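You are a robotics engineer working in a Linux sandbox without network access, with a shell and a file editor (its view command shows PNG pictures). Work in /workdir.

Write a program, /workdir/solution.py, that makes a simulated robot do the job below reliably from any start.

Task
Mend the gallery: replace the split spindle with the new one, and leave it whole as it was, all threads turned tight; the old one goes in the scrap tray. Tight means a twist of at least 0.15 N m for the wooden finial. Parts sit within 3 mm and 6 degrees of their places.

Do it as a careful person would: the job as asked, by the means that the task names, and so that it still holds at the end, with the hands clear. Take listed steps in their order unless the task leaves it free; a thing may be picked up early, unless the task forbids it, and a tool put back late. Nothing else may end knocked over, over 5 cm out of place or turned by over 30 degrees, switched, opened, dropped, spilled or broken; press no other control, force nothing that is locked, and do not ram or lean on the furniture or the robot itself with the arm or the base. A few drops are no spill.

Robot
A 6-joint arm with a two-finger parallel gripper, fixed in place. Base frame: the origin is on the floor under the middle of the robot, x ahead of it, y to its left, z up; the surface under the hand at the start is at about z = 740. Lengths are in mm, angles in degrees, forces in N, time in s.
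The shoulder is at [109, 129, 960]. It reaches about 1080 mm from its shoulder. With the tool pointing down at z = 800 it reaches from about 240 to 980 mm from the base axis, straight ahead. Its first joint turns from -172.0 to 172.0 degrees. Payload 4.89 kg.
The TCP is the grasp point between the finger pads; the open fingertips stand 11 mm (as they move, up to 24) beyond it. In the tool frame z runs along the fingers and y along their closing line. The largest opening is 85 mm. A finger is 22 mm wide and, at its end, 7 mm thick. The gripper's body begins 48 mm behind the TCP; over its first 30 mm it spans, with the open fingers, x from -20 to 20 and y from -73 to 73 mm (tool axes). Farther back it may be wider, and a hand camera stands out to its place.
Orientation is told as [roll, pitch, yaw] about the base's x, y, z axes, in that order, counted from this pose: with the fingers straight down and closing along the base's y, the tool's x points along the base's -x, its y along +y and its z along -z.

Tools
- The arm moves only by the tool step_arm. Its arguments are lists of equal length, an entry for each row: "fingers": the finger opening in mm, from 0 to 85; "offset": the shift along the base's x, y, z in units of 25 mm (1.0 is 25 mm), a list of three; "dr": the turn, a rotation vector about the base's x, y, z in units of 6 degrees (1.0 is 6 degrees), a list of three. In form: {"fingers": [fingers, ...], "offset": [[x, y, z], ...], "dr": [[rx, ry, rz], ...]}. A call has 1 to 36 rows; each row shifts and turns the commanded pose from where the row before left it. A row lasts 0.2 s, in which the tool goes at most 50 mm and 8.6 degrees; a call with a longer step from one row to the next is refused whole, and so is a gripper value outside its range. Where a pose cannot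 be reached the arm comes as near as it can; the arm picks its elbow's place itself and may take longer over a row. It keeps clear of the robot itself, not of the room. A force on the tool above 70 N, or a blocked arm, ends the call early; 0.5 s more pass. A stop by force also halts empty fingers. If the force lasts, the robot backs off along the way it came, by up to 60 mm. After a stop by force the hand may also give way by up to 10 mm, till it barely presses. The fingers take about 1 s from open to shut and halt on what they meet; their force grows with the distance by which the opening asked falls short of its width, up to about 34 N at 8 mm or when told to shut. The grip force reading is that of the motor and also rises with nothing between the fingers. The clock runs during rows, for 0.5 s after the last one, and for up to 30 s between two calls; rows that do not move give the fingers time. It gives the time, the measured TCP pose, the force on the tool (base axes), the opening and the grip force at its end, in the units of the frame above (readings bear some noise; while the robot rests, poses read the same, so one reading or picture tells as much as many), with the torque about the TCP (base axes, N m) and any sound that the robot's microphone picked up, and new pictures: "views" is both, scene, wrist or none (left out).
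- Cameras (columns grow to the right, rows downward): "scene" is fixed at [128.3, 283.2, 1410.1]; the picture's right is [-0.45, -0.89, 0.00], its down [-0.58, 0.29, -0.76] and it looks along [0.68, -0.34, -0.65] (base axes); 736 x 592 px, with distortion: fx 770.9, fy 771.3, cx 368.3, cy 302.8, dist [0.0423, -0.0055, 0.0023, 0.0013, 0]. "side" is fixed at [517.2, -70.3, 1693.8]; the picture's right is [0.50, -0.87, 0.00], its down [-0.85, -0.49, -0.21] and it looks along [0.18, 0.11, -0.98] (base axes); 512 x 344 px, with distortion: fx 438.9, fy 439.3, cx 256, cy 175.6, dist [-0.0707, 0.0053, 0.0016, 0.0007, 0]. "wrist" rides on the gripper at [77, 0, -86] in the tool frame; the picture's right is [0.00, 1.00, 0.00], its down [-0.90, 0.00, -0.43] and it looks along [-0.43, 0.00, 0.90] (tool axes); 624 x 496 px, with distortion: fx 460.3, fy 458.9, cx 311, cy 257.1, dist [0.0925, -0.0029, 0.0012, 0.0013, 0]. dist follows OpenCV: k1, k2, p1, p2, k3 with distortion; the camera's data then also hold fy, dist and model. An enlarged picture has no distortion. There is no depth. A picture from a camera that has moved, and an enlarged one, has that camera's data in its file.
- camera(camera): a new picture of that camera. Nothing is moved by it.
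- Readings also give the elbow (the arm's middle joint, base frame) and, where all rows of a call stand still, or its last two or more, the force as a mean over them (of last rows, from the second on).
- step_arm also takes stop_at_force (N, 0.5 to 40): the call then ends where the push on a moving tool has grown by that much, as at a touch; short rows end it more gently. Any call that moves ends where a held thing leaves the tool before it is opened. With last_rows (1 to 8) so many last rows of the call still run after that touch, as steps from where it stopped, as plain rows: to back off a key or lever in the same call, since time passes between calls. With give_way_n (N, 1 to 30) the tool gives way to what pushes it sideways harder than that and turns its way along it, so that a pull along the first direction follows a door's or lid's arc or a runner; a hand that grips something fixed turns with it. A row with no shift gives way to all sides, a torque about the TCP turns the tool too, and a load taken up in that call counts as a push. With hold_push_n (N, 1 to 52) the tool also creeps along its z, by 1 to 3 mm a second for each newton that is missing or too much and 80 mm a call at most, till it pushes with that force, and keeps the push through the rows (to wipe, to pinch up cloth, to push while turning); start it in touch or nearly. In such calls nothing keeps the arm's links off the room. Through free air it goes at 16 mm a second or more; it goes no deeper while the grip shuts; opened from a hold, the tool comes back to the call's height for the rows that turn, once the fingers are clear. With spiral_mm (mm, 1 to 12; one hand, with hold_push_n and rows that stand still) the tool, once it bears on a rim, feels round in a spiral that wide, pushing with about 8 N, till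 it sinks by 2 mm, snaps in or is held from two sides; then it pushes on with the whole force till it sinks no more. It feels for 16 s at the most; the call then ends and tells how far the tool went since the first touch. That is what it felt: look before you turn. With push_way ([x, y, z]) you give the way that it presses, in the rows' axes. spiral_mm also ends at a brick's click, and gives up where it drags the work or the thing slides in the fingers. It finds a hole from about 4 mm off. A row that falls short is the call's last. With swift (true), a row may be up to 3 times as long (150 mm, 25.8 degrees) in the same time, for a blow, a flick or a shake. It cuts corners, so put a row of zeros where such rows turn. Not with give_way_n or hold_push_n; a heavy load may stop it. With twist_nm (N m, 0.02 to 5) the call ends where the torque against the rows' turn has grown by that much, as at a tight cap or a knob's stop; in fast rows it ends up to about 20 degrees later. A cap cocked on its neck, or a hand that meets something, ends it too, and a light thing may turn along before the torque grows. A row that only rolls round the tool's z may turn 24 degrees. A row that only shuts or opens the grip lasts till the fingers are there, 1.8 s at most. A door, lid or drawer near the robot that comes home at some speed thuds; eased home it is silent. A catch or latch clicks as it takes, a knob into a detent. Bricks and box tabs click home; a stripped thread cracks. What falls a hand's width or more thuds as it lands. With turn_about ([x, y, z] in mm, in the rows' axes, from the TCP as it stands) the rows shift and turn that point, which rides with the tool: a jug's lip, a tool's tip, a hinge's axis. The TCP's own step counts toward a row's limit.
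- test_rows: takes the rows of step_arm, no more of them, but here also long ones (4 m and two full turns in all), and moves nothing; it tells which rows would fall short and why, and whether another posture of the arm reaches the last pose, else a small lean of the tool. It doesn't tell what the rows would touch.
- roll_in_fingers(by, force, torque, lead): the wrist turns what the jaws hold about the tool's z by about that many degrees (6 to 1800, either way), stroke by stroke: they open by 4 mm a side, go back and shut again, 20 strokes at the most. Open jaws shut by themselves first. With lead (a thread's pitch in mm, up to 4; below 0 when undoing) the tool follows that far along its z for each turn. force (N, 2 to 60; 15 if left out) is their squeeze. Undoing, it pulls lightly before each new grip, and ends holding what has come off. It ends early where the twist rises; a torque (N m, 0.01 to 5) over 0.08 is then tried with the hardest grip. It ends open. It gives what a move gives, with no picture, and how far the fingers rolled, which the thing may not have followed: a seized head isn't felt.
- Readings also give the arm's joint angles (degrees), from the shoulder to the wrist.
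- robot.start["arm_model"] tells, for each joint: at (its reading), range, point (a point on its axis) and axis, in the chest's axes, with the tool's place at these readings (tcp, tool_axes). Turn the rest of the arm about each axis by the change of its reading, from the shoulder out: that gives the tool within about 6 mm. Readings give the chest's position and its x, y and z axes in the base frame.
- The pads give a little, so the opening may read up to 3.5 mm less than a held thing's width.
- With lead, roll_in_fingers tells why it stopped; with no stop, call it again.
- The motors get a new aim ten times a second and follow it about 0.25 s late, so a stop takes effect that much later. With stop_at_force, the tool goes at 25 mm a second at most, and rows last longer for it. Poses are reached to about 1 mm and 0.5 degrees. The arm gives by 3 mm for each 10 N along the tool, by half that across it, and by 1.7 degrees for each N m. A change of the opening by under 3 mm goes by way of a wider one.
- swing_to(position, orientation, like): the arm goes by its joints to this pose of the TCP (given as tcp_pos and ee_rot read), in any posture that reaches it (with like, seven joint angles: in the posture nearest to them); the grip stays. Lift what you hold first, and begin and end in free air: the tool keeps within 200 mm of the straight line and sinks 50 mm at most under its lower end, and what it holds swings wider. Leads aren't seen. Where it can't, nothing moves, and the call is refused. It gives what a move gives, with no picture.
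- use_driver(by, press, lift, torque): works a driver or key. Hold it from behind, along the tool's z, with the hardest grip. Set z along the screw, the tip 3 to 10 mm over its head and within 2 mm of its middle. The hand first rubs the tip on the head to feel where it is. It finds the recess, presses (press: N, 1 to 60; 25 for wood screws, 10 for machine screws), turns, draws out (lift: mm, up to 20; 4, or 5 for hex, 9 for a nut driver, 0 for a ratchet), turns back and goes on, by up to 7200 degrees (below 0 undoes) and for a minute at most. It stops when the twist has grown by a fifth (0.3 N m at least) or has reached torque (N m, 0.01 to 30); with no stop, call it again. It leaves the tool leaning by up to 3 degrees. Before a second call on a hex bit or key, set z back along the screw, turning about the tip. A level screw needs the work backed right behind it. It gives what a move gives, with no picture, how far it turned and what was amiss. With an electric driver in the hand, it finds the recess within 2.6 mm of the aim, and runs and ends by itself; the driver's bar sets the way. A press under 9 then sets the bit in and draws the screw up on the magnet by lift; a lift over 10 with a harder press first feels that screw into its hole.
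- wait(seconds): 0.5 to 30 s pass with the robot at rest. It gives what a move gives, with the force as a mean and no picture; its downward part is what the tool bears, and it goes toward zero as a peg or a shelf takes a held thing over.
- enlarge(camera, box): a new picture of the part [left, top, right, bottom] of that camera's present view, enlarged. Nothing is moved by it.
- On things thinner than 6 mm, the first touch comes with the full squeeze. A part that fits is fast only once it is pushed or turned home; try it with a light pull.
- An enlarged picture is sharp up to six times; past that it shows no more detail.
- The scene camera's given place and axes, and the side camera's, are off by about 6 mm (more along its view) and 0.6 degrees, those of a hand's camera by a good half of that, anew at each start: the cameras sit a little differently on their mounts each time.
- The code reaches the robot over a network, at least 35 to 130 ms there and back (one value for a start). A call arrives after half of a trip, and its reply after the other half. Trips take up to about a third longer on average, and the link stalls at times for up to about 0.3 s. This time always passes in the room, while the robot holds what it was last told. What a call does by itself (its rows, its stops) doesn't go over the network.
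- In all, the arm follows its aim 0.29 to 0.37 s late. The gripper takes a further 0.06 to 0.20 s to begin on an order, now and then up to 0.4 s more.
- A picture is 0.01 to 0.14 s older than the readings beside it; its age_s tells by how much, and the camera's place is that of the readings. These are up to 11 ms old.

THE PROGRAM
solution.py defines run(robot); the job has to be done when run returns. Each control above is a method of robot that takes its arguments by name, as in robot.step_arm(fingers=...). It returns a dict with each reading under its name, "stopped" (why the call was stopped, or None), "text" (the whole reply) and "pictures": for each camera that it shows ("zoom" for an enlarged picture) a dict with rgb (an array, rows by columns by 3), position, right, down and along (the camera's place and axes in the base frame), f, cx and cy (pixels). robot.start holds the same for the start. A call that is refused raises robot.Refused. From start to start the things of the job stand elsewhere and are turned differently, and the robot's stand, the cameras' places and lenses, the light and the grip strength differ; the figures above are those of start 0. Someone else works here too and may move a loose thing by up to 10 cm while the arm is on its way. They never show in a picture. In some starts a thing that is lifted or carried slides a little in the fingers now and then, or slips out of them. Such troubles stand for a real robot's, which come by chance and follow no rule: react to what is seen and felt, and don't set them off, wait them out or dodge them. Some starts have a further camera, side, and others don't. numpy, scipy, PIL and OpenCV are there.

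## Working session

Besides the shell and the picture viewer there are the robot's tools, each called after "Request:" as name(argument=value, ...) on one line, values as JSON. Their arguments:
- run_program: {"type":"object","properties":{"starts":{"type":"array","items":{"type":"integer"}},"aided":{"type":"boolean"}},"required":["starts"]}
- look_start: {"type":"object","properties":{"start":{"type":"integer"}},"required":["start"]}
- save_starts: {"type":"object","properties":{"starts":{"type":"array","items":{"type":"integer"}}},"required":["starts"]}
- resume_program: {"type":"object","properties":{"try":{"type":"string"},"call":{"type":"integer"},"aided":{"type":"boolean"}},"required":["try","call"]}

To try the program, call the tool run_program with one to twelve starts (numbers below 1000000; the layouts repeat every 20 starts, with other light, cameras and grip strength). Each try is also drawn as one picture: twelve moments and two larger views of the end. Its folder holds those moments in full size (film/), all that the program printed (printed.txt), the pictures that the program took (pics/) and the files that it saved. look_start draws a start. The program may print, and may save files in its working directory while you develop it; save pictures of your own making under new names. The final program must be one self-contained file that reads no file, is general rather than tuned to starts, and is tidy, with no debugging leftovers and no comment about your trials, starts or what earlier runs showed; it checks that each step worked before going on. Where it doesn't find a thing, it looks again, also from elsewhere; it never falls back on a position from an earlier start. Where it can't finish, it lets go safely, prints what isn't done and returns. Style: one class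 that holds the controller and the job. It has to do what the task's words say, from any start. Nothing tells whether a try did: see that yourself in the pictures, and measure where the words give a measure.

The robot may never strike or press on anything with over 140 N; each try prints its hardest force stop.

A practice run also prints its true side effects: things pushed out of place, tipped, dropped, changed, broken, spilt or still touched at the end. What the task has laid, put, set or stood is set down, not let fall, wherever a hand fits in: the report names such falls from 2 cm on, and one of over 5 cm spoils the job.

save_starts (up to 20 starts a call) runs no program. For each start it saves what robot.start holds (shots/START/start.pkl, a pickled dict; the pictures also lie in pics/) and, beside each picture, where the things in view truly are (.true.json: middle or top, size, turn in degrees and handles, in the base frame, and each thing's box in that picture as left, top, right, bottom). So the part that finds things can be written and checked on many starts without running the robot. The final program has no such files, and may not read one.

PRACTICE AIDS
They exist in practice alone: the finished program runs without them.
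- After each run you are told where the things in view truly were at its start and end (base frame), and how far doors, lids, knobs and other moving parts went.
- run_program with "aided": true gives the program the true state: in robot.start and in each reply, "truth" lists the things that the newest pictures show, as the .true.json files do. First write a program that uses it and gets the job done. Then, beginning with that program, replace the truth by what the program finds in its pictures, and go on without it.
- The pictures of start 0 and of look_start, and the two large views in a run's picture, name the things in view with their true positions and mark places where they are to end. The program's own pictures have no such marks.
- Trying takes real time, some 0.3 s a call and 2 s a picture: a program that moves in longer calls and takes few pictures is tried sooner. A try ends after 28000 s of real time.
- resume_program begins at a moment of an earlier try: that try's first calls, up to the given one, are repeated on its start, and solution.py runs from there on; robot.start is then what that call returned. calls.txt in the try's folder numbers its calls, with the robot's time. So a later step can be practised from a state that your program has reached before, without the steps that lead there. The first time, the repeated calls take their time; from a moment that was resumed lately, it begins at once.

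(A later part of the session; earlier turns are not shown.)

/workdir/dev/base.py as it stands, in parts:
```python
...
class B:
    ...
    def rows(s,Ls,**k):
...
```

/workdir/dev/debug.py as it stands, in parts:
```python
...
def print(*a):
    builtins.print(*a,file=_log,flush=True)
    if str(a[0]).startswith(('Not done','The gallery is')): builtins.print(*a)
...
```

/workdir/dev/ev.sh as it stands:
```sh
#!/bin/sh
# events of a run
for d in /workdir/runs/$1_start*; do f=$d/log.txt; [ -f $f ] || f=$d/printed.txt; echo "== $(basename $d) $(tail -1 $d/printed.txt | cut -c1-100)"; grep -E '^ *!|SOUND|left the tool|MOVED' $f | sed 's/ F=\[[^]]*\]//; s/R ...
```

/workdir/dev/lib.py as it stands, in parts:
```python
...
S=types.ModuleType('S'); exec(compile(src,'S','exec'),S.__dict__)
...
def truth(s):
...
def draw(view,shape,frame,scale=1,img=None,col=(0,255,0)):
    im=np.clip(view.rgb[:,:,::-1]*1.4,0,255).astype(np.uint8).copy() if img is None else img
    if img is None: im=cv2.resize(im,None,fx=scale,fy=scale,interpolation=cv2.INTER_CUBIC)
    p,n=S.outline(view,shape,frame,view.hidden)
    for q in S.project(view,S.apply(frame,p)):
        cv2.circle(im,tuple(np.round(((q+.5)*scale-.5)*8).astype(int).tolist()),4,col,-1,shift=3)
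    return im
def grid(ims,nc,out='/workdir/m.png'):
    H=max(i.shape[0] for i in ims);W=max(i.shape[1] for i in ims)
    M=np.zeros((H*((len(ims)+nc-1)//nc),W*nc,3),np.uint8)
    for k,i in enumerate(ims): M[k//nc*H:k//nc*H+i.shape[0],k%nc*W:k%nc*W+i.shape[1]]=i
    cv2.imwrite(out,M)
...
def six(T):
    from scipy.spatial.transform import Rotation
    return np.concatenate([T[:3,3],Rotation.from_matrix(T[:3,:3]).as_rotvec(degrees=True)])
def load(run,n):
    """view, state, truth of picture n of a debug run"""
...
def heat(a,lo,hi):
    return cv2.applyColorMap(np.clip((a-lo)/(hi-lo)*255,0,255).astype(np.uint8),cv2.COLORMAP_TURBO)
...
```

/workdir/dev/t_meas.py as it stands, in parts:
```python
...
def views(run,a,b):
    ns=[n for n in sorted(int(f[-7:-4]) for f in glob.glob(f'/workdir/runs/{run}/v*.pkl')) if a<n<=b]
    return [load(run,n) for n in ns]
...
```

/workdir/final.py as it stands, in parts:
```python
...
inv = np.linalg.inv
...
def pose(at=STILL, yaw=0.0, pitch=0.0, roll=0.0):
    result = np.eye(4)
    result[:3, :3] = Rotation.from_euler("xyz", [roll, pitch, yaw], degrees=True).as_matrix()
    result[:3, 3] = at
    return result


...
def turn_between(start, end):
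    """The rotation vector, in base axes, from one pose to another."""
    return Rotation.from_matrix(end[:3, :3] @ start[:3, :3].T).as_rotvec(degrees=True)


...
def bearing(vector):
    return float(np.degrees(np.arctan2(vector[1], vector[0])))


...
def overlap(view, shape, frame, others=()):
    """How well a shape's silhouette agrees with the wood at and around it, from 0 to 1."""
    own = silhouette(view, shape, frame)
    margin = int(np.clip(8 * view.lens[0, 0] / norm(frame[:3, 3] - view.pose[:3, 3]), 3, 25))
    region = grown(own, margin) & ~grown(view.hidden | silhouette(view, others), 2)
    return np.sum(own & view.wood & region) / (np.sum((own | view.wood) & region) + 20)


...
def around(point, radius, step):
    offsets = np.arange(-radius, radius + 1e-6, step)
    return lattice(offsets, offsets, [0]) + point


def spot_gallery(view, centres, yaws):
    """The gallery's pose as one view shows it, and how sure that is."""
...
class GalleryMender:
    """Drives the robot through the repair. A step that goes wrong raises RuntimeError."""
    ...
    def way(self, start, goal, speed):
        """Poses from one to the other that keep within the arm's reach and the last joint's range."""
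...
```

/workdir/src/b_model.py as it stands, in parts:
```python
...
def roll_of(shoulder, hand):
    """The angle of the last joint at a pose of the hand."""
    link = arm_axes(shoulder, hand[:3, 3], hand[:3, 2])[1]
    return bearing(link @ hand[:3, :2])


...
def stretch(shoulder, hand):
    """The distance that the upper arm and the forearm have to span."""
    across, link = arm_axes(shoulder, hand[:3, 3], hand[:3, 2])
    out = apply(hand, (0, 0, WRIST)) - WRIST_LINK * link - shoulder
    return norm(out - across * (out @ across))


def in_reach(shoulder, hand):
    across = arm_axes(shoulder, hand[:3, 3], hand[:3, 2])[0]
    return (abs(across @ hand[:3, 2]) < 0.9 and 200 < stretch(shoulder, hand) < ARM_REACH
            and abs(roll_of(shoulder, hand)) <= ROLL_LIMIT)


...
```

Request:
run_program(starts=[642,643,644,645,647,649,650,651,654,655,658,659], aided=true)

```text
start 642: the program ran to its end; ended at 731 s after 407 calls; force stops 0; side effects: none; picture: runs/033_start642/film.png
truly, at the start (base frame, mm): spindle middle [298.0, 605.0, 803.0], turned 0.0 degrees; spindle middle [210.0, 485.0, 794.0], turned 0.0 degrees; spindle middle [370.0, 605.0, 803.0], turned 0.0 degrees; spindle middle [406.0, 605.0, 803.0], turned 0.0 degrees; spindle middle [442.0, 605.0, 803.0], turned 0.0 degrees; gallery hand rail middle [370.0, 605.0, 848.0], turned 0.0 degrees; wooden finial middle [260.0, 605.0, 875.0], turned 0.0 degrees; wooden finial middle [480.0, 605.0, 875.0], turned 0.0 degrees; split spindle middle [334.0, 605.0, 803.0], turned 0.0 degrees; scrap tray top [291.0, 471.0, 744.0], turned 5.0 degrees
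truly, at the end (base frame, mm): spindle middle [298.0, 605.0, 803.0], turned 0.0 degrees; spindle middle [334.0, 605.0, 803.0], turned 1.0 degrees; spindle middle [370.0, 605.0, 803.0], turned 0.0 degrees; spindle middle [406.0, 605.0, 803.0], turned 0.0 degrees; spindle middle [442.0, 605.0, 803.0], turned 0.0 degrees; gallery hand rail middle [370.0, 605.0, 848.0], turned 0.0 degrees; wooden finial middle [260.0, 605.0, 875.0], turned 73.0 degrees; wooden finial middle [480.0, 605.0, 875.0], turned 153.0 degrees; split spindle middle [295.0, 471.0, 751.0], turned -175.0 degrees; scrap tray top [291.0, 471.0, 744.0], turned 5.0 degrees; scrap tray middle [291.0, 471.0, 753.0], turned 5.0 degrees
The gallery is mended.

start 643: the program ran to its end; ended at 768 s after 414 calls; force stops 0; side effects: none; picture: runs/033_start643/film.png
truly, at the start (base frame, mm): spindle middle [639.0, 76.0, 803.0], turned -45.0 degrees; spindle middle [491.0, 53.0, 794.0], turned -45.0 degrees; spindle middle [689.0, 25.0, 803.0], turned -45.0 degrees; spindle middle [715.0, -1.0, 803.0], turned -45.0 degrees; spindle middle [740.0, -26.0, 803.0], turned -45.0 degrees; gallery hand rail middle [689.0, 25.0, 848.0], turned -45.0 degrees; wooden finial middle [612.0, 103.0, 875.0], turned -45.0 degrees; wooden finial middle [767.0, -53.0, 875.0], turned -45.0 degrees; split spindle middle [664.0, 50.0, 803.0], turned -45.0 degrees; scrap tray top [827.0, -129.0, 744.0], turned 129.0 degrees
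truly, at the end (base frame, mm): spindle middle [639.0, 75.0, 803.0], turned -45.0 degrees; spindle middle [664.0, 50.0, 803.0], turned -45.0 degrees; spindle middle [689.0, 25.0, 803.0], turned -45.0 degrees; spindle middle [715.0, -1.0, 803.0], turned -45.0 degrees; spindle middle [740.0, -26.0, 803.0], turned -45.0 degrees; gallery hand rail middle [689.0, 24.0, 848.0], turned -45.0 degrees; wooden finial middle [612.0, 103.0, 875.0], turned 11.0 degrees; wooden finial middle [767.0, -53.0, 875.0], turned 113.0 degrees; split spindle middle [824.0, -130.0, 751.0], turned -36.0 degrees; scrap tray top [827.0, -129.0, 744.0], turned 129.0 degrees; scrap tray middle [827.0, -129.0, 753.0], turned 129.0 degrees; gallery leaflet middle [898.0, 103.0, 873.0], turned -40.0 degrees
The gallery is mended.

start 644: the program ran to its end; ended at 777 s after 410 calls; force stops 0; side effects: none; picture: runs/033_start644/film.png
truly, at the start (base frame, mm): spindle middle [348.0, 505.0, 803.0], turned 0.0 degrees; spindle middle [260.0, 385.0, 794.0], turned 0.0 degrees; spindle middle [420.0, 505.0, 803.0], turned 0.0 degrees; spindle middle [456.0, 505.0, 803.0], turned 0.0 degrees; spindle middle [492.0, 505.0, 803.0], turned 0.0 degrees; gallery hand rail middle [420.0, 505.0, 848.0], turned 0.0 degrees; wooden finial middle [310.0, 505.0, 875.0], turned 0.0 degrees; wooden finial middle [530.0, 505.0, 875.0], turned 0.0 degrees; split spindle middle [384.0, 505.0, 803.0], turned 0.0 degrees; scrap tray top [660.0, 435.0, 744.0], turned 0.0 degrees; scrap tray middle [660.0, 435.0, 753.0], turned 0.0 degrees; gallery leaflet middle [489.0, 827.0, 873.0], turned 13.0 degrees
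truly, at the end (base frame, mm): spindle middle [348.0, 505.0, 803.0], turned 0.0 degrees; spindle middle [384.0, 505.0, 803.0], turned 0.0 degrees; spindle middle [420.0, 505.0, 803.0], turned 0.0 degrees; spindle middle [456.0, 505.0, 803.0], turned 0.0 degrees; spindle middle [492.0, 505.0, 803.0], turned 0.0 degrees; gallery hand rail middle [421.0, 505.0, 848.0], turned 0.0 degrees; wooden finial middle [310.0, 505.0, 875.0], turned 153.0 degrees; wooden finial middle [530.0, 505.0, 875.0], turned 162.0 degrees; split spindle middle [659.0, 433.0, 751.0], turned 3.0 degrees; scrap tray top [660.0, 435.0, 744.0], turned 0.0 degrees; scrap tray middle [660.0, 435.0, 753.0], turned 0.0 degrees
The gallery is mended.

start 645: the program ran to its end; ended at 796 s after 436 calls; force stops 0; side effects: none; picture: runs/033_start645/film.png
truly, at the start (base frame, mm): spindle middle [298.0, 705.0, 803.0], turned 0.0 degrees; spindle middle [210.0, 585.0, 794.0], turned 0.0 degrees; spindle middle [370.0, 705.0, 803.0], turned 0.0 degrees; spindle middle [406.0, 705.0, 803.0], turned 0.0 degrees; spindle middle [442.0, 705.0, 803.0], turned 0.0 degrees; gallery hand rail middle [370.0, 705.0, 848.0], turned 0.0 degrees; wooden finial middle [260.0, 705.0, 875.0], turned 0.0 degrees; wooden finial middle [480.0, 705.0, 875.0], turned 0.0 degrees; split spindle middle [334.0, 705.0, 803.0], turned 0.0 degrees; scrap tray top [610.0, 635.0, 744.0], turned 0.0 degrees
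truly, at the end (base frame, mm): spindle middle [298.0, 705.0, 803.0], turned 0.0 degrees; spindle middle [334.0, 705.0, 803.0], turned 1.0 degrees; spindle middle [370.0, 705.0, 803.0], turned 0.0 degrees; spindle middle [406.0, 705.0, 803.0], turned 0.0 degrees; spindle middle [442.0, 705.0, 803.0], turned 0.0 degrees; gallery hand rail middle [370.0, 704.0, 848.0], turned 0.0 degrees; wooden finial middle [260.0, 705.0, 875.0], turned 168.0 degrees; wooden finial middle [480.0, 705.0, 875.0], turned 159.0 degrees; split spindle middle [610.0, 634.0, 751.0], turned 4.0 degrees; scrap tray top [610.0, 635.0, 744.0], turned 0.0 degrees; scrap tray middle [610.0, 635.0, 753.0], turned 0.0 degrees
The gallery is mended.

start 647: the program ran to its end; ended at 777 s after 435 calls; force stops 0; side effects: none; picture: runs/033_start647/film.png
truly, at the start (base frame, mm): spindle middle [655.0, -248.0, 803.0], turned -90.0 degrees; spindle middle [535.0, -160.0, 794.0], turned -90.0 degrees; spindle middle [655.0, -320.0, 803.0], turned -90.0 degrees; spindle middle [655.0, -356.0, 803.0], turned -90.0 degrees; spindle middle [655.0, -392.0, 803.0], turned -90.0 degrees; gallery hand rail middle [655.0, -320.0, 848.0], turned -90.0 degrees; wooden finial middle [655.0, -210.0, 875.0], turned -90.0 degrees; wooden finial middle [655.0, -430.0, 875.0], turned -90.0 degrees; split spindle middle [655.0, -284.0, 803.0], turned -90.0 degrees; scrap tray top [585.0, -560.0, 744.0], turned -90.0 degrees
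truly, at the end (base frame, mm): spindle middle [655.0, -248.0, 803.0], turned -90.0 degrees; spindle middle [655.0, -284.0, 803.0], turned -88.0 degrees; spindle middle [655.0, -320.0, 803.0], turned -90.0 degrees; spindle middle [655.0, -356.0, 803.0], turned -90.0 degrees; spindle middle [655.0, -392.0, 803.0], turned -90.0 degrees; gallery hand rail middle [656.0, -320.0, 848.0], turned -90.0 degrees; wooden finial middle [655.0, -210.0, 875.0], turned 64.0 degrees; wooden finial middle [655.0, -430.0, 875.0], turned 62.0 degrees; split spindle middle [582.0, -554.0, 751.0], turned -91.0 degrees; scrap tray top [586.0, -560.0, 744.0], turned -90.0 degrees; gallery leaflet middle [838.0, -347.0, 873.0], turned -80.0 degrees; scrap tray middle [586.0, -560.0, 753.0], turned -90.0 degrees
The gallery is mended.

start 649: the program ran to its end; ended at 772 s after 436 calls; force stops 0; side effects: none; picture: runs/033_start649/film.png
truly, at the start (base frame, mm): spindle middle [348.0, 605.0, 803.0], turned 0.0 degrees; spindle middle [260.0, 485.0, 794.0], turned 0.0 degrees; spindle middle [420.0, 605.0, 803.0], turned 0.0 degrees; spindle middle [456.0, 605.0, 803.0], turned 0.0 degrees; spindle middle [492.0, 605.0, 803.0], turned 0.0 degrees; gallery hand rail middle [420.0, 605.0, 848.0], turned 0.0 degrees; wooden finial middle [310.0, 605.0, 875.0], turned 0.0 degrees; wooden finial middle [530.0, 605.0, 875.0], turned 0.0 degrees; split spindle middle [384.0, 605.0, 803.0], turned 0.0 degrees; scrap tray top [422.0, 487.0, 744.0], turned 100.0 degrees; scrap tray middle [422.0, 487.0, 753.0], turned 100.0 degrees
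truly, at the end (base frame, mm): spindle middle [348.0, 605.0, 803.0], turned 0.0 degrees; spindle middle [384.0, 605.0, 803.0], turned 0.0 degrees; spindle middle [420.0, 605.0, 803.0], turned 0.0 degrees; spindle middle [456.0, 605.0, 803.0], turned 0.0 degrees; spindle middle [492.0, 605.0, 803.0], turned 0.0 degrees; gallery hand rail middle [420.0, 605.0, 848.0], turned 0.0 degrees; wooden finial middle [310.0, 605.0, 875.0], turned 54.0 degrees; wooden finial middle [530.0, 605.0, 875.0], turned 61.0 degrees; split spindle middle [420.0, 486.0, 751.0], turned 92.0 degrees; scrap tray top [422.0, 487.0, 744.0], turned 100.0 degrees; scrap tray middle [422.0, 487.0, 753.0], turned 100.0 degrees
The gallery is mended.

start 650: the program ran to its end; ended at 763 s after 410 calls; force stops 0; side effects: none; picture: runs/033_start650/film.png
truly, at the start (base frame, mm): spindle middle [655.0, -248.0, 803.0], turned -90.0 degrees; spindle middle [535.0, -160.0, 794.0], turned -90.0 degrees; spindle middle [655.0, -320.0, 803.0], turned -90.0 degrees; spindle middle [655.0, -356.0, 803.0], turned -90.0 degrees; spindle middle [655.0, -392.0, 803.0], turned -90.0 degrees; gallery hand rail middle [655.0, -320.0, 848.0], turned -90.0 degrees; wooden finial middle [655.0, -210.0, 875.0], turned -90.0 degrees; wooden finial middle [655.0, -430.0, 875.0], turned -90.0 degrees; split spindle middle [655.0, -284.0, 803.0], turned -90.0 degrees; scrap tray top [585.0, -560.0, 744.0], turned -90.0 degrees
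truly, at the end (base frame, mm): spindle middle [655.0, -248.0, 803.0], turned -90.0 degrees; spindle middle [655.0, -284.0, 803.0], turned -90.0 degrees; spindle middle [655.0, -320.0, 803.0], turned -90.0 degrees; spindle middle [655.0, -356.0, 803.0], turned -90.0 degrees; spindle middle [655.0, -392.0, 803.0], turned -90.0 degrees; gallery hand rail middle [655.0, -320.0, 848.0], turned -90.0 degrees; wooden finial middle [655.0, -210.0, 875.0], turned 54.0 degrees; wooden finial middle [655.0, -430.0, 875.0], turned 57.0 degrees; split spindle middle [581.0, -559.0, 751.0], turned -83.0 degrees; scrap tray top [586.0, -560.0, 744.0], turned -90.0 degrees; scrap tray middle [586.0, -560.0, 753.0], turned -90.0 degrees; gallery leaflet middle [873.0, -404.0, 873.0], turned -105.0 degrees
The gallery is mended.

start 651: the program ran to its end; ended at 809 s after 452 calls; force stops 0; side effects: none; picture: runs/033_start651/film.png
truly, at the start (base frame, mm): spindle middle [248.0, 555.0, 803.0], turned 0.0 degrees; spindle middle [160.0, 435.0, 794.0], turned 0.0 degrees; spindle middle [320.0, 555.0, 803.0], turned 0.0 degrees; spindle middle [356.0, 555.0, 803.0], turned 0.0 degrees; spindle middle [392.0, 555.0, 803.0], turned 0.0 degrees; gallery hand rail middle [320.0, 555.0, 848.0], turned 0.0 degrees; wooden finial middle [210.0, 555.0, 875.0], turned 0.0 degrees; wooden finial middle [430.0, 555.0, 875.0], turned 0.0 degrees; split spindle middle [284.0, 555.0, 803.0], turned 0.0 degrees; scrap tray top [560.0, 485.0, 744.0], turned 0.0 degrees; scrap tray middle [560.0, 485.0, 753.0], turned 0.0 degrees
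truly, at the end (base frame, mm): spindle middle [248.0, 555.0, 803.0], turned 0.0 degrees; spindle middle [284.0, 555.0, 803.0], turned 0.0 degrees; spindle middle [320.0, 555.0, 803.0], turned 0.0 degrees; spindle middle [356.0, 555.0, 803.0], turned 0.0 degrees; spindle middle [392.0, 555.0, 803.0], turned 0.0 degrees; gallery hand rail middle [321.0, 555.0, 848.0], turned 0.0 degrees; wooden finial middle [210.0, 555.0, 875.0], turned 164.0 degrees; wooden finial middle [430.0, 555.0, 875.0], turned 141.0 degrees; split spindle middle [560.0, 482.0, 751.0], turned 151.0 degrees; scrap tray top [561.0, 486.0, 744.0], turned 0.0 degrees; scrap tray middle [561.0, 486.0, 753.0], turned 0.0 degrees
The gallery is mended.

start 654: the program ran to its end; ended at 791 s after 460 calls; force stops 0; side effects: none; picture: runs/033_start654/film.png
truly, at the start (base frame, mm): spindle middle [709.0, 217.0, 803.0], turned -45.0 degrees; spindle middle [562.0, 194.0, 794.0], turned -45.0 degrees; spindle middle [760.0, 166.0, 803.0], turned -45.0 degrees; spindle middle [786.0, 141.0, 803.0], turned -45.0 degrees; spindle middle [811.0, 115.0, 803.0], turned -45.0 degrees; gallery hand rail middle [760.0, 166.0, 848.0], turned -45.0 degrees; wooden finial middle [682.0, 244.0, 875.0], turned -45.0 degrees; wooden finial middle [838.0, 88.0, 875.0], turned -45.0 degrees; split spindle middle [735.0, 192.0, 803.0], turned -45.0 degrees; scrap tray top [880.0, -53.0, 744.0], turned -45.0 degrees
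truly, at the end (base frame, mm): spindle middle [709.0, 217.0, 803.0], turned -45.0 degrees; spindle middle [735.0, 192.0, 803.0], turned -45.0 degrees; spindle middle [760.0, 166.0, 803.0], turned -45.0 degrees; spindle middle [786.0, 141.0, 803.0], turned -45.0 degrees; spindle middle [811.0, 115.0, 803.0], turned -45.0 degrees; gallery hand rail middle [760.0, 166.0, 848.0], turned -45.0 degrees; wooden finial middle [682.0, 244.0, 875.0], turned -158.0 degrees; wooden finial middle [838.0, 88.0, 875.0], turned 92.0 degrees; split spindle middle [883.0, -54.0, 751.0], turned 132.0 degrees; scrap tray top [881.0, -53.0, 744.0], turned -45.0 degrees; scrap tray middle [881.0, -53.0, 753.0], turned -45.0 degrees
The gallery is mended.

start 655: the program ran to its end; ended at 14 s after 15 calls; force stops 0; side effects: none; picture: runs/033_start655/film.png
truly, at the start (base frame, mm): spindle middle [358.0, -639.0, 803.0], turned -135.0 degrees; spindle middle [336.0, -492.0, 794.0], turned -135.0 degrees; spindle middle [307.0, -689.0, 803.0], turned -135.0 degrees; spindle middle [282.0, -715.0, 803.0], turned -135.0 degrees; spindle middle [257.0, -740.0, 803.0], turned -135.0 degrees; gallery hand rail middle [307.0, -689.0, 848.0], turned -135.0 degrees; wooden finial middle [385.0, -612.0, 875.0], turned -135.0 degrees; wooden finial middle [230.0, -767.0, 875.0], turned -135.0 degrees; split spindle middle [333.0, -664.0, 803.0], turned -135.0 degrees; scrap tray top [88.0, -810.0, 744.0], turned -135.0 degrees
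truly, at the end (base frame, mm): spindle middle [358.0, -639.0, 803.0], turned -135.0 degrees; spindle middle [336.0, -492.0, 794.0], turned -135.0 degrees; spindle middle [307.0, -689.0, 803.0], turned -135.0 degrees; spindle middle [282.0, -715.0, 803.0], turned -135.0 degrees; spindle middle [257.0, -740.0, 803.0], turned -135.0 degrees; gallery hand rail middle [307.0, -689.0, 848.0], turned -135.0 degrees; wooden finial middle [385.0, -612.0, 875.0], turned -135.0 degrees; wooden finial middle [230.0, -767.0, 875.0], turned -135.0 degrees; split spindle middle [333.0, -664.0, 803.0], turned -135.0 degrees; scrap tray top [88.0, -810.0, 744.0], turned -135.0 degrees
Not done: nothing was changed, as the things weren't found.

start 658: the program ran to its end; ended at 55 s after 40 calls; force stops 0; side effects: none; picture: runs/033_start658/film.png
truly, at the start (base frame, mm): spindle middle [298.0, 655.0, 803.0], turned 0.0 degrees; spindle middle [210.0, 535.0, 794.0], turned 0.0 degrees; spindle middle [370.0, 655.0, 803.0], turned 0.0 degrees; spindle middle [406.0, 655.0, 803.0], turned 0.0 degrees; spindle middle [442.0, 655.0, 803.0], turned 0.0 degrees; gallery hand rail middle [370.0, 655.0, 848.0], turned 0.0 degrees; wooden finial middle [260.0, 655.0, 875.0], turned 0.0 degrees; wooden finial middle [480.0, 655.0, 875.0], turned 0.0 degrees; split spindle middle [334.0, 655.0, 803.0], turned 0.0 degrees; scrap tray top [610.0, 585.0, 744.0], turned 0.0 degrees
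truly, at the end (base frame, mm): spindle middle [298.0, 655.0, 803.0], turned 0.0 degrees; spindle middle [210.0, 535.0, 794.0], turned 0.0 degrees; spindle middle [370.0, 655.0, 803.0], turned 0.0 degrees; spindle middle [406.0, 655.0, 803.0], turned 0.0 degrees; spindle middle [442.0, 655.0, 803.0], turned 0.0 degrees; gallery hand rail middle [370.0, 655.0, 848.0], turned 0.0 degrees; wooden finial middle [260.0, 655.0, 875.0], turned 0.0 degrees; wooden finial middle [480.0, 655.0, 875.0], turned 0.0 degrees; split spindle middle [334.0, 655.0, 803.0], turned 0.0 degrees; scrap tray top [610.0, 585.0, 744.0], turned 0.0 degrees; scrap tray middle [610.0, 585.0, 753.0], turned 0.0 degrees; gallery leaflet middle [449.0, 878.0, 873.0], turned -12.0 degrees
Not done: nothing was changed, as the things weren't found.

start 659: the program ran to its end; ended at 744 s after 410 calls; force stops 0; side effects: none; picture: runs/033_start659/film.png
truly, at the start (base frame, mm): spindle middle [398.0, 605.0, 803.0], turned 0.0 degrees; spindle middle [310.0, 485.0, 794.0], turned 0.0 degrees; spindle middle [470.0, 605.0, 803.0], turned 0.0 degrees; spindle middle [506.0, 605.0, 803.0], turned 0.0 degrees; spindle middle [542.0, 605.0, 803.0], turned 0.0 degrees; gallery hand rail middle [470.0, 605.0, 848.0], turned 0.0 degrees; wooden finial middle [360.0, 605.0, 875.0], turned 0.0 degrees; wooden finial middle [580.0, 605.0, 875.0], turned 0.0 degrees; split spindle middle [434.0, 605.0, 803.0], turned 0.0 degrees; scrap tray top [710.0, 535.0, 744.0], turned 0.0 degrees
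truly, at the end (base frame, mm): spindle middle [398.0, 605.0, 803.0], turned 0.0 degrees; spindle middle [434.0, 605.0, 803.0], turned 0.0 degrees; spindle middle [470.0, 605.0, 803.0], turned 0.0 degrees; spindle middle [506.0, 605.0, 803.0], turned 0.0 degrees; spindle middle [542.0, 605.0, 803.0], turned 0.0 degrees; gallery hand rail middle [471.0, 605.0, 848.0], turned 0.0 degrees; wooden finial middle [360.0, 605.0, 875.0], turned 154.0 degrees; wooden finial middle [580.0, 605.0, 875.0], turned 151.0 degrees; split spindle middle [711.0, 533.0, 751.0], turned 164.0 degrees; scrap tray top [710.0, 535.0, 744.0], turned 0.0 degrees; scrap tray middle [710.0, 535.0, 753.0], turned 0.0 degrees; gallery leaflet middle [516.0, 845.0, 873.0], turned 11.0 degrees
The gallery is mended.
```

```bash
cd /workdir; dev/ev.sh 033 6; cat runs/033_start655/log.txt | cut -c1-200 | head -20; cat runs/033_start658/log.txt | cut -c1-200| head -20; ls runs/033_start655 runs/033_start658
```

```text
== 033_start642 The gallery is mended.
== 033_start643 The gallery is mended.
== 033_start644 The gallery is mended.
== 033_start645 The gallery is mended.
      STOP step_arm stopped in row 3: the held thing left the tool; the commanded pose is now the measured one
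!park['hand rail'] t=306.6 call=166 hand=[-30.7 -24.6 172.7] y0.1 t0.1 o=0.0 ('the hand rail slipped from the fingers')
== 033_start647 The gallery is mended.
      STOP step_arm stopped in row 5: the held thing left the tool; the commanded pose is now the measured one
 !set_in['hand rail', 3] t=435.4 call=252 hand=[-15.5 -90.8 171.3] y0.3 t0.3 o=0.1 ('the hand rail slipped from the fingers')
!put_home['hand rail'] t=435.4 call=252 hand=[-15.5 -90.8 171.3] y0.3 t0.3 o=0.1 ('the hand rail slipped from the fingers')
== 033_start649 The gallery is mended.
 !pick['right finial', '', '', 13.0] t=617.9 call=353 hand=[ 160.5 -160.    75. ] y89.9 t0.1 o=35.9 ('the right finial has been moved')
!screw_on['right finial'] t=617.9 call=353 hand=[ 160.5 -160.    75. ] y89.9 t0.1 o=35.9 ('the right finial has been moved')
== 033_start650 The gallery is mended.
== 033_start651 The gallery is mended.
 !pick['right finial', '', '', 13.0] t=617.7 call=343 hand=[ 108.1 -139.1   75.7] y90.1 t0.1 o=36.6 ('the right finial has been moved')
!screw_on['right finial'] t=617.7 call=343 hand=[ 108.1 -139.1   75.7] y90.1 t0.1 o=36.6 ('the right finial has been moved')
== 033_start654 The gallery is mended.
      STOP step_arm stopped in row 14: the held thing left the tool; the commanded pose is now the measured one
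      SOUND ['heard: thud']
 !start_thread['left finial'] t=474.9 call=287 hand=[-101.4  -40.5  175.2] y-176.3 t0.2 o=0.0 ('the left finial slipped from the fingers')
!screw_on['left finial'] t=474.9 call=287 hand=[-101.4  -40.5  175.2] y-176.3 t0.2 o=0.0 ('the left finial slipped from the fingers')
== 033_start655 Not done: nothing was changed, as the things weren't found.
!survey[] t=2.4 call=2 hand=[-273.8 -720.3 1142.4] o=85.2 ('a move fell short: None')
!survey[] t=5.0 call=5 hand=[-273.9 -720.3 1142.4] o=85.2 ('a move fell short: None')
!survey[] t=7.7 call=8 hand=[-273.9 -720.3 1142.4] o=85.2 ('a move fell short: None')
!survey[] t=10.3 call=11 hand=[-273.9 -720.3 1142.4] o=85.2 ('a move fell short: None')
!survey[] t=12.9 call=14 hand=[-273.9 -720.3 1142.4] o=85.2 ('a move fell short: None')
== 033_start658 Not done: nothing was changed, as the things weren't found.
!survey[] t=8.3 call=7 hand=[ 365.2  539.6 1076.5] o=85.3 ('the gallery is not where it seemed to be')
!survey[] t=19.9 call=15 hand=[ 367.5  539.6 1074.6] o=85.3 ('the gallery is not where it seemed to be')
!survey[] t=31.2 call=23 hand=[ 367.   541.3 1072.9] o=85.3 ('the gallery is not where it seemed to be')
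!survey[] t=42.2 call=31 hand=[ 366.1  541.8 1075.2] o=85.3 ('the gallery is not where it seemed to be')
!survey[] t=53.6 call=39 hand=[ 366.7  540.6 1075.1] o=85.3 ('the gallery is not where it seemed to be')
== 033_start659 The gallery is mended.
!survey[] t=2.4 call=2 hand=[-273.8 -720.3 1142.4] o=85.2 F=[-0.1 -0.4  0.3] RuntimeError('a move fell short: None')
Find the things: a move fell short: None
!survey[] t=5.0 call=5 hand=[-273.9 -720.3 1142.4] o=85.2 F=[-0.4  0.6  0.2] RuntimeError('a move fell short: None')
Find the things: a move fell short: None
!survey[] t=7.7 call=8 hand=[-273.9 -720.3 1142.4] o=85.2 F=[ 0.4 -0.5 -0.5] RuntimeError('a move fell short: None')
Find the things: a move fell short: None
!survey[] t=10.3 call=11 hand=[-273.9 -720.3 1142.4] o=85.2 F=[ 0.1 -0.2  0.7] RuntimeError('a move fell short: None')
Find the things: a move fell short: None
!survey[] t=12.9 call=14 hand=[-273.9 -720.3 1142.4] o=85.2 F=[-0.8 -0.3 -0.1] RuntimeError('a move fell short: None')
Find the things: a move fell short: None
Not done: nothing was changed, as the things weren't found.
!survey[] t=8.3 call=7 hand=[ 365.2  539.6 1076.5] o=85.3 F=[ 0.2 -0.1  0.2] RuntimeError('the gallery is not where it seemed to be')
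Find the things: the gallery is not where it seemed to be
!survey[] t=19.9 call=15 hand=[ 367.5  539.6 1074.6] o=85.3 F=[ 0.5  0.4 -0.7] RuntimeError('the gallery is not where it seemed to be')
Find the things: the gallery is not where it seemed to be
!survey[] t=31.2 call=23 hand=[ 367.   541.3 1072.9] o=85.3 F=[ 0.2 -0.7 -0.8] RuntimeError('the gallery is not where it seemed to be')
Find the things: the gallery is not where it seemed to be
!survey[] t=42.2 call=31 hand=[ 366.1  541.8 1075.2] o=85.3 F=[ 0.2 -0.5 -1.1] RuntimeError('the gallery is not where it seemed to be')
Find the things: the gallery is not where it seemed to be
!survey[] t=53.6 call=39 hand=[ 366.7  540.6 1075.1] o=85.3 F=[0.1 0.9 0.1] RuntimeError('the gallery is not where it seemed to be')
Find the things: the gallery is not where it seemed to be
Not done: nothing was changed, as the things weren't found.
runs/033_start655:
calls.txt
film
film.png
log.txt
pics
printed.txt
solution.py

runs/033_start658:
calls.txt
film
film.png
log.txt
pics
printed.txt
solution.py
v003.pkl
v003.png
v004.pkl
v004.png
v005.pkl
v005.png
v007.pkl
v007.png
v011.pkl
v011.png
v012.pkl
v012.png
v013.pkl
v013.png
v015.pkl
v015.png
v019.pkl
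v019.png
v020.pkl
v020.png
v021.pkl
v021.png
v023.pkl
v023.png
v027.pkl
v027.png
v028.pkl
v028.png
v029.pkl
v029.png
v031.pkl
v031.png
v035.pkl
v035.png
v036.pkl
v036.png
v037.pkl
v037.png
v039.pkl
v039.png
```

```bash
cd /workdir; cut -c1-600 runs/033_start655/calls.txt | head -8; ls runs/033_start655/pics; cat > /tmp/c.py <<'E'
import sys; sys.path.insert(0,'/workdir/dev')
from lib import *
ims=[]
for n in (3,4,5,7):
    v,st,tr=load('033_start658',n); ims.append(cv2.resize(v.rgb[:,:,::-1].astype(np.uint8),(624,496)))
v,st,tr=load('033_start658',7)
ims+= [heat(v.warm,-0.5,1.5),(v.wood[...,None]*np.ones(3)*255).astype(np.uint8)]
grid(ims,3)
E
python /tmp/c.py
```

```text
1 1.5 s step_arm
2 2.4 s step_arm
3 3.3 s step_arm
4 4.1 s step_arm
5 5.0 s step_arm
6 5.9 s step_arm
7 6.8 s step_arm
8 7.7 s step_arm
000_scene.json
000_scene.png
000_side.json
000_side.png
000_wrist.json
000_wrist.png
```

View /workdir/m.png

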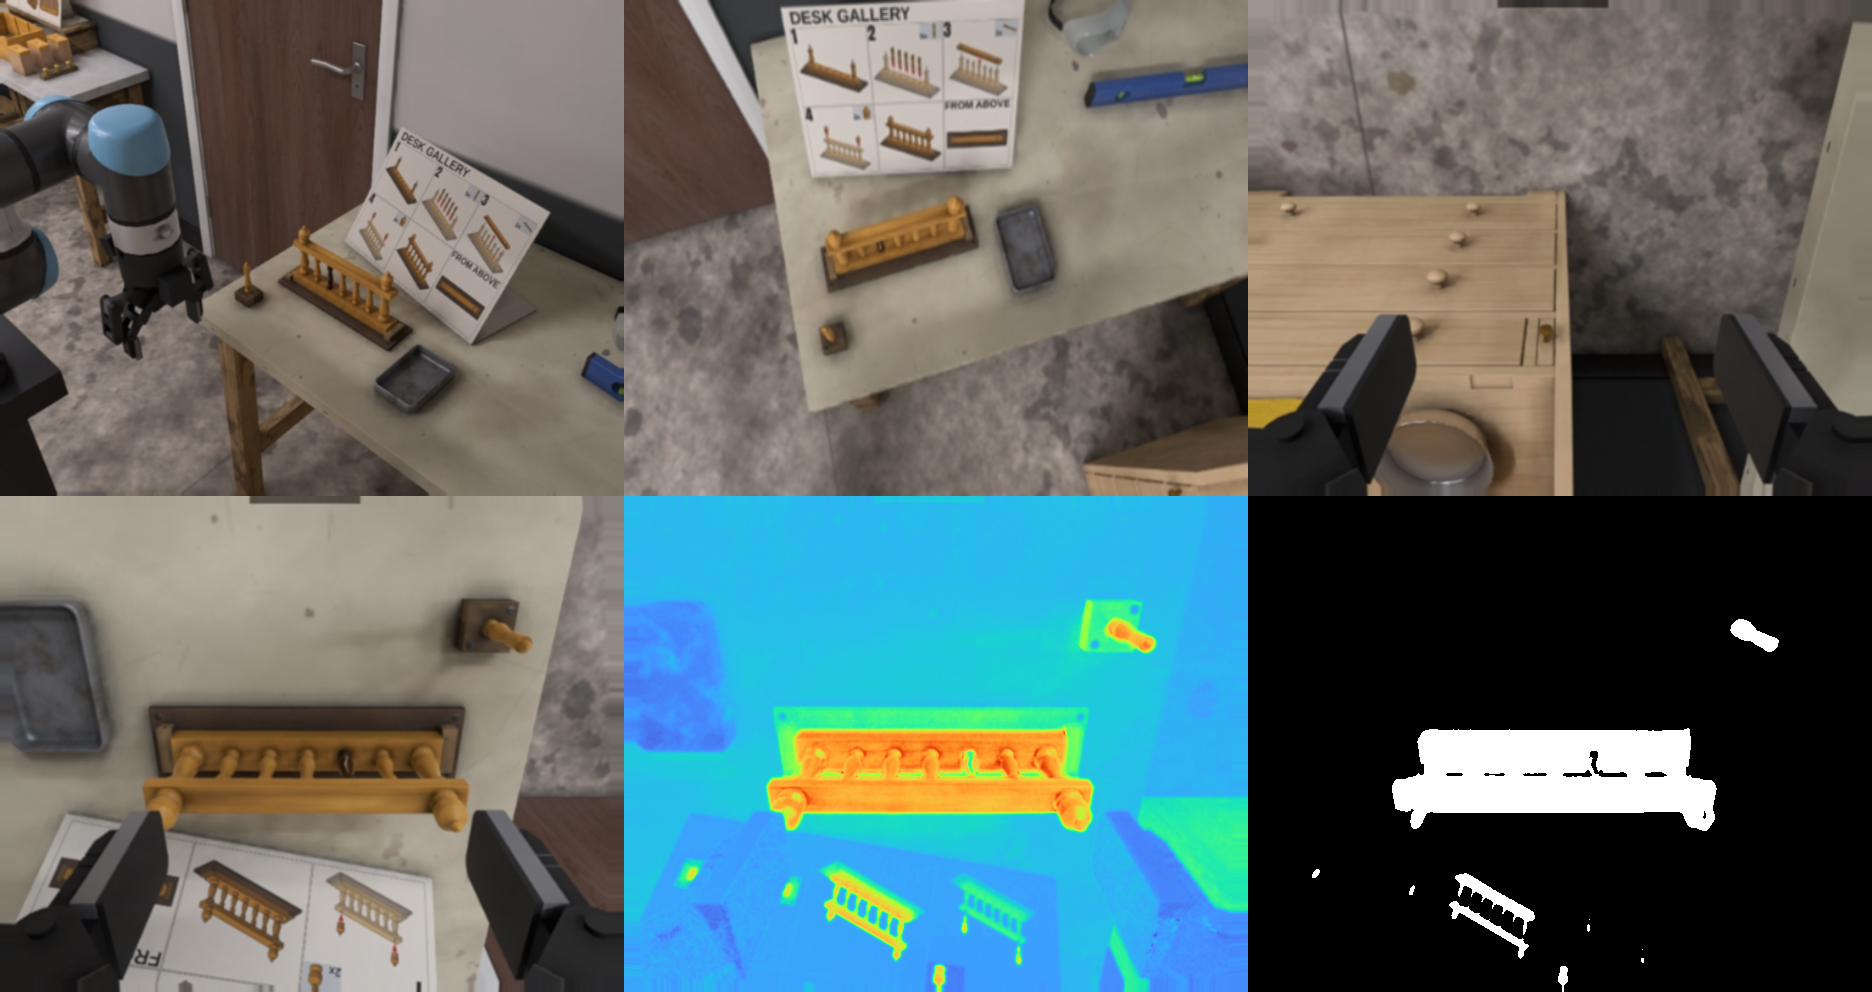

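Request:
save_starts(starts=[655,658])

```text
shots/655: start.pkl, pics/000_scene.true.json, pics/000_wrist.true.json, pics/000_side.true.json
shots/658: start.pkl, pics/000_scene.true.json, pics/000_wrist.true.json, pics/000_side.true.json
```

```bash
cd /workdir; export OMP_NUM_THREADS=1; cat > /tmp/c.py <<'E'
import sys; sys.path.insert(0,'/workdir/dev')
from lib import *
s=pickle.load(open('/workdir/shots/655/start.pkl','rb'))
print({k:v for k,v in s.items() if k not in('pictures','text','arm_model')}); print(s['arm_model'])
class R: start=s
m=S.GalleryMender(R); print(m.shoulder,S.stretch(m.shoulder,m.aim),S.roll_of(m.shoulder,m.aim),S.in_reach(m.shoulder,m.aim))
print([p[:3,3] for p in m.way(m.aim,m.aim,45)])
G,_=truth(658)
for n in (3,4,5):
    v,st,tr=load('033_start658',n); f,q=S.spot_gallery(v,S.around((0,0,740),1100,8),np.arange(0,180,4)); print(n,q,f is not None and S.six(S.inv(G)@f))
    if n==3 or q>best[0]: best=(q,f)
v,st,tr=load('033_start658',7); rough=best[1]
f0=S.fit
def fit(views,shape,start,*a,**k):
    r=f0(views,shape,start,*a,**k); print('  ',S.six(S.inv(G)@start),S.six(S.inv(G)@r[0]),r[1],S.overlap(views[0],shape,r[0])); return r
S.fit=fit
f,q=S.spot_gallery(v,S.around(rough[:3,3],60,3),S.bearing(rough[:,0])+np.arange(-6,7,2)); print(q)
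print(S.inv(v.hand)@v.pose)
cv2.imwrite('/workdir/m.png',draw(v,S.GALLERY,G,2))
E
python /tmp/c.py
```

```text
{'stopped': None, 'time': 0.0, 'tcp_pos': [-297.1, -716.8, 1142.0], 'ee_rot': [0.0, 0.0, 0.0], 'force': [0.3, 1.1, 0.1], 'ft_torque': [-0.03, -0.01, 0.01], 'opening': 85.2, 'grasp_force': 0.1, 'joint angles': [-126.1, 51.0, 0.0, 15.5, 66.5, 90.0, -126.1], 'elbow': [-128.8, -272.2, 1228.8], 'chest position': [0.0, 0.0, 960.1], 'chest axes': [[1.0, -0.0002, 0.0], [0.0002, 1.0, 0.0], [0.0, 0.0, 1.0]]}
{'at': [-126.09, 50.95, 0.0, 15.49, 66.45, 90.0, -126.08], 'range': [[-170.0, 170.0], [-95.0, 112.0], [0.0, 0.0], [2.0, 164.0], [-66.0, 273.0], [-170.0, 170.0], [-175.0, 175.0]], 'point': [[60.0, 0.0, 0.0], [171.5, -81.3, 0.0], [171.5, -81.3, 0.0], [-128.8, -270.8, 267.7], [-340.5, -561.2, 424.4], [-237.9, -636.0, 424.4], [-296.8, -716.8, 324.4]], 'axis': [[0.0, 0.0, 1.0], [0.8081, -0.5891, 0.0], [0.0, 0.0, 0.0], [0.8081, -0.5891, 0.0], [-0.8081, 0.5891, 0.0], [0.5891, 0.8081, -0.0001], [0.0, -0.0001, -1.0]], 'slides': [False, False, False, False, False, False, False], 'tcp': [-296.8, -716.8, 182.3], 'tool_axes': [[-1.0, 0.0002, 0.0], [0.0002, 1.0, -0.0001], [0.0, -0.0001, -1.0]]}
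[ 60.    -0.01 960.1 ] 809.4045294173384 -126.11482636519823 False
[array([-297.1, -716.8, 1142. ])]Traceback (most recent call last):
  File "/tmp/c.py", line 10, in <module>
    v,st,tr=load('033_start658',n); f,q=S.spot_gallery(v,S.around((0,0,740),1100,8),np.arange(0,180,4)); print(n,q,f is not None and S.six(S.inv(G)@f))
                                                                                                                                     ^^^^^
AttributeError: module 'S' has no attribute 'six'
```

```bash
cd /workdir; export OMP_NUM_THREADS=1; sed -i 's/S\.six/six/g' /tmp/c.py; python /tmp/c.py | tail -n +5; python - <<'E'
import cv2,sys
sys.path.insert(0,'/workdir/dev')
from lib import grid
grid([cv2.imread(f'/workdir/shots/655/pics/000_{n}.png') for n in ('scene','side','wrist')],3,'/workdir/m2.png')
E
```

```text
3 0.8523670324894274 [ 5.83 -2.02  0.    0.    0.   -0.3 ]
4 0.921036769138035 [-5.07  5.88  0.    0.    0.    0.54]
5 0.0 False
   [-5.07 -9.12  0.    0.    0.   -3.46] [-8.83 -6.59  0.    0.    0.    0.07] 0.4346153846153846 0.8092937982582943
   [ 45.93 -15.12   0.     0.     0.     0.54] [47.06 -6.46  0.    0.    0.    0.11] 0.3161904761904762 0.6397334157820606
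   [-56.07 -12.12   0.     0.     0.    -3.46] [-52.36  -6.63   0.     0.     0.     0.08] 0.312 0.6394758507135017
0.3517315353968741
[[ -0.     0.9    0.43 -72.5 ]
 [  1.     0.     0.     0.1 ]
 [  0.     0.43  -0.9   75.3 ]
 [  0.     0.     0.     1.  ]]
```

View /workdir/runs/033_start655/film.png

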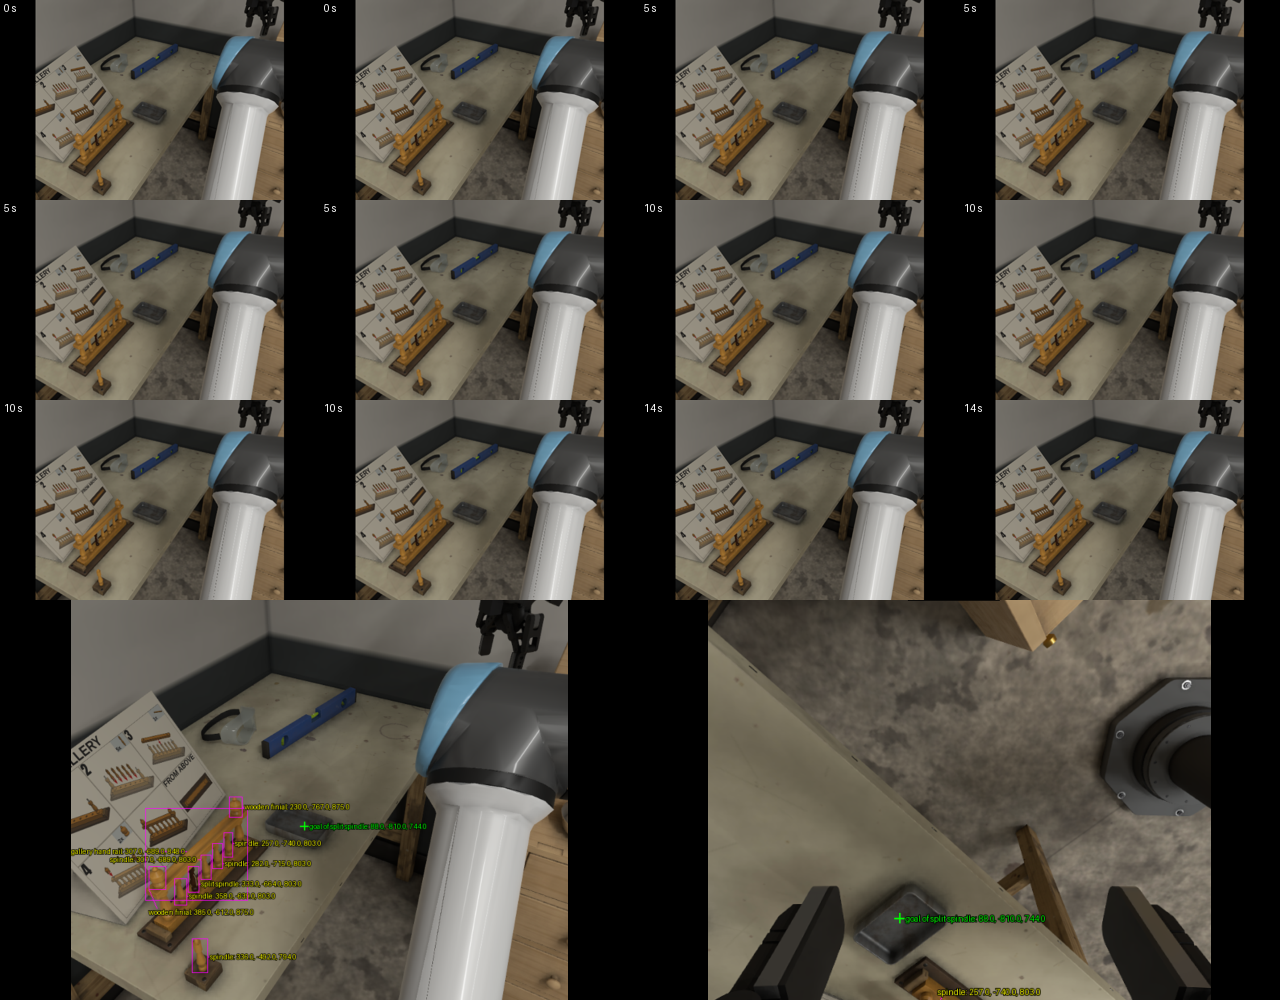

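```bash
cd /workdir; cat > dev/x1.py <<'E'

def run(robot):
    m=GalleryMender(robot)
    hand=pose(yaw=30)@m.start
    print(in_reach(m.shoulder,hand),stretch(m.shoulder,hand))
    poses=m.way(m.aim,hand,45); rows=[m.aim]+poses
    sh=np.array([b[:3,3]-a[:3,3] for a,b in zip(rows,rows[1:])]); tu=np.array([turn_between(a,b) for a,b in zip(rows,rows[1:])])
    print(sh.round(1),tu.round(1))
    k=dict(fingers=[85]*len(sh),offset=(sh/25).tolist(),dr=(tu/6).tolist())
    print(robot.test_rows(**k)['text'])
    print(robot.step_arm(**k)['text'])
E
cat final.py dev/x1.py > solution.py
```

```text
(no output)
```

Request:
run_program(starts=[655])

```text
start 655: the program ran to its end; ended at 2 s after 2 calls; force stops 0; side effects: none; picture: runs/035_start655/film.png
truly, at the start (base frame, mm): spindle middle [358.0, -639.0, 803.0], turned -135.0 degrees; spindle middle [336.0, -492.0, 794.0], turned -135.0 degrees; spindle middle [307.0, -689.0, 803.0], turned -135.0 degrees; spindle middle [282.0, -715.0, 803.0], turned -135.0 degrees; spindle middle [257.0, -740.0, 803.0], turned -135.0 degrees; gallery hand rail middle [307.0, -689.0, 848.0], turned -135.0 degrees; wooden finial middle [385.0, -612.0, 875.0], turned -135.0 degrees; wooden finial middle [230.0, -767.0, 875.0], turned -135.0 degrees; split spindle middle [333.0, -664.0, 803.0], turned -135.0 degrees; scrap tray top [88.0, -810.0, 744.0], turned -135.0 degrees
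truly, at the end (base frame, mm): spindle middle [358.0, -639.0, 803.0], turned -135.0 degrees; spindle middle [336.0, -492.0, 794.0], turned -135.0 degrees; spindle middle [307.0, -689.0, 803.0], turned -135.0 degrees; spindle middle [282.0, -715.0, 803.0], turned -135.0 degrees; spindle middle [257.0, -740.0, 803.0], turned -135.0 degrees; gallery hand rail middle [307.0, -689.0, 848.0], turned -135.0 degrees; wooden finial middle [385.0, -612.0, 875.0], turned -135.0 degrees; wooden finial middle [230.0, -767.0, 875.0], turned -135.0 degrees; split spindle middle [333.0, -664.0, 803.0], turned -135.0 degrees; scrap tray top [88.0, -810.0, 744.0], turned -135.0 degrees
True 783.2771551707542
[[44.2 -5.8  0. ]
 [44.2 -5.8  0. ]
 [44.2 -5.8  0. ]
 [44.2 -5.8  0. ]
 [44.2 -5.8  0. ]
 [44.2 -5.8  0. ]
 [44.2 -5.8  0. ]
 [44.2 -5.8  0. ]
 [44.2 -5.8  0. ]] [[0.  0.  3. ]
 [0.  0.  3.1]
 [0.  0.  3.2]
 [0.  0.  3.3]
 [0.  0.  3.4]
 [0.  0.  3.5]
 [0.  0.  3.5]
 [0.  0.  3.5]
 [0.  0.  3.5]]
would fall short: row 1, 2, 3, 4, 5, 6, 7, 8, 9 (row 1: the arm would meet the robot's body; short by 21.0 mm and 1.0 degrees; another posture of the arm reaches the last pose)
time: 1.6
tcp_pos: [-270.7, -720.8, 1142.6]
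ee_rot: [0.1, -0.1, 1.9]
force: [-1.0, -0.5, -0.4]
ft_torque: [-0.02, -0.04, -0.01]
opening: 85.2
grasp_force: 0.0
joint angles: [-124.4, 48.1, 0.0, 20.7, 68.8, 90.0, -126.3]
elbow: [-113.8, -263.1, 1242.4]
out of reach, approached as far as the arm can: row 1 (row 1: the arm would meet the robot's body; short by 18.0 mm and 1.0 degrees)
joints allow a turn about the tool's z of: [300.0, -40.0]
chest position: [0.0, 0.0, 960.1]
chest axes: [[1.0, 0.0, 0.0], [0.0, 1.0, 0.0], [0.0, 0.0, 1.0]]
```

Request:
save_starts(starts=[700,701,702,703,704,705,706,707,708,709,710,711,712,713,714,715,716,717,718,719])

```text
shots/700: start.pkl, pics/000_scene.true.json, pics/000_wrist.true.json, pics/000_side.true.json
shots/701: start.pkl, pics/000_scene.true.json, pics/000_wrist.true.json, pics/000_side.true.json
shots/702: start.pkl, pics/000_scene.true.json, pics/000_wrist.true.json, pics/000_side.true.json
shots/703: start.pkl, pics/000_scene.true.json, pics/000_wrist.true.json, pics/000_side.true.json
shots/704: start.pkl, pics/000_scene.true.json, pics/000_wrist.true.json, pics/000_side.true.json
shots/705: start.pkl, pics/000_scene.true.json, pics/000_wrist.true.json, pics/000_side.true.json
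shots/706: start.pkl, pics/000_scene.true.json, pics/000_wrist.true.json, pics/000_side.true.json
shots/707: start.pkl, pics/000_scene.true.json, pics/000_wrist.true.json, pics/000_side.true.json
shots/708: start.pkl, pics/000_scene.true.json, pics/000_wrist.true.json, pics/000_side.true.json
shots/709: start.pkl, pics/000_scene.true.json, pics/000_wrist.true.json, pics/000_side.true.json
shots/710: start.pkl, pics/000_scene.true.json, pics/000_wrist.true.json, pics/000_side.true.json
shots/711: start.pkl, pics/000_scene.true.json, pics/000_wrist.true.json, pics/000_side.true.json
shots/712: start.pkl, pics/000_scene.true.json, pics/000_wrist.true.json, pics/000_side.true.json
shots/713: start.pkl, pics/000_scene.true.json, pics/000_wrist.true.json, pics/000_side.true.json
shots/714: start.pkl, pics/000_scene.true.json, pics/000_wrist.true.json, pics/000_side.true.json
shots/715: start.pkl, pics/000_scene.true.json, pics/000_wrist.true.json, pics/000_side.true.json
shots/716: start.pkl, pics/000_scene.true.json, pics/000_wrist.true.json, pics/000_side.true.json
shots/717: start.pkl, pics/000_scene.true.json, pics/000_wrist.true.json, pics/000_side.true.json
shots/718: start.pkl, pics/000_scene.true.json, pics/000_wrist.true.json, pics/000_side.true.json
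shots/719: start.pkl, pics/000_scene.true.json, pics/000_wrist.true.json, pics/000_side.true.json
```

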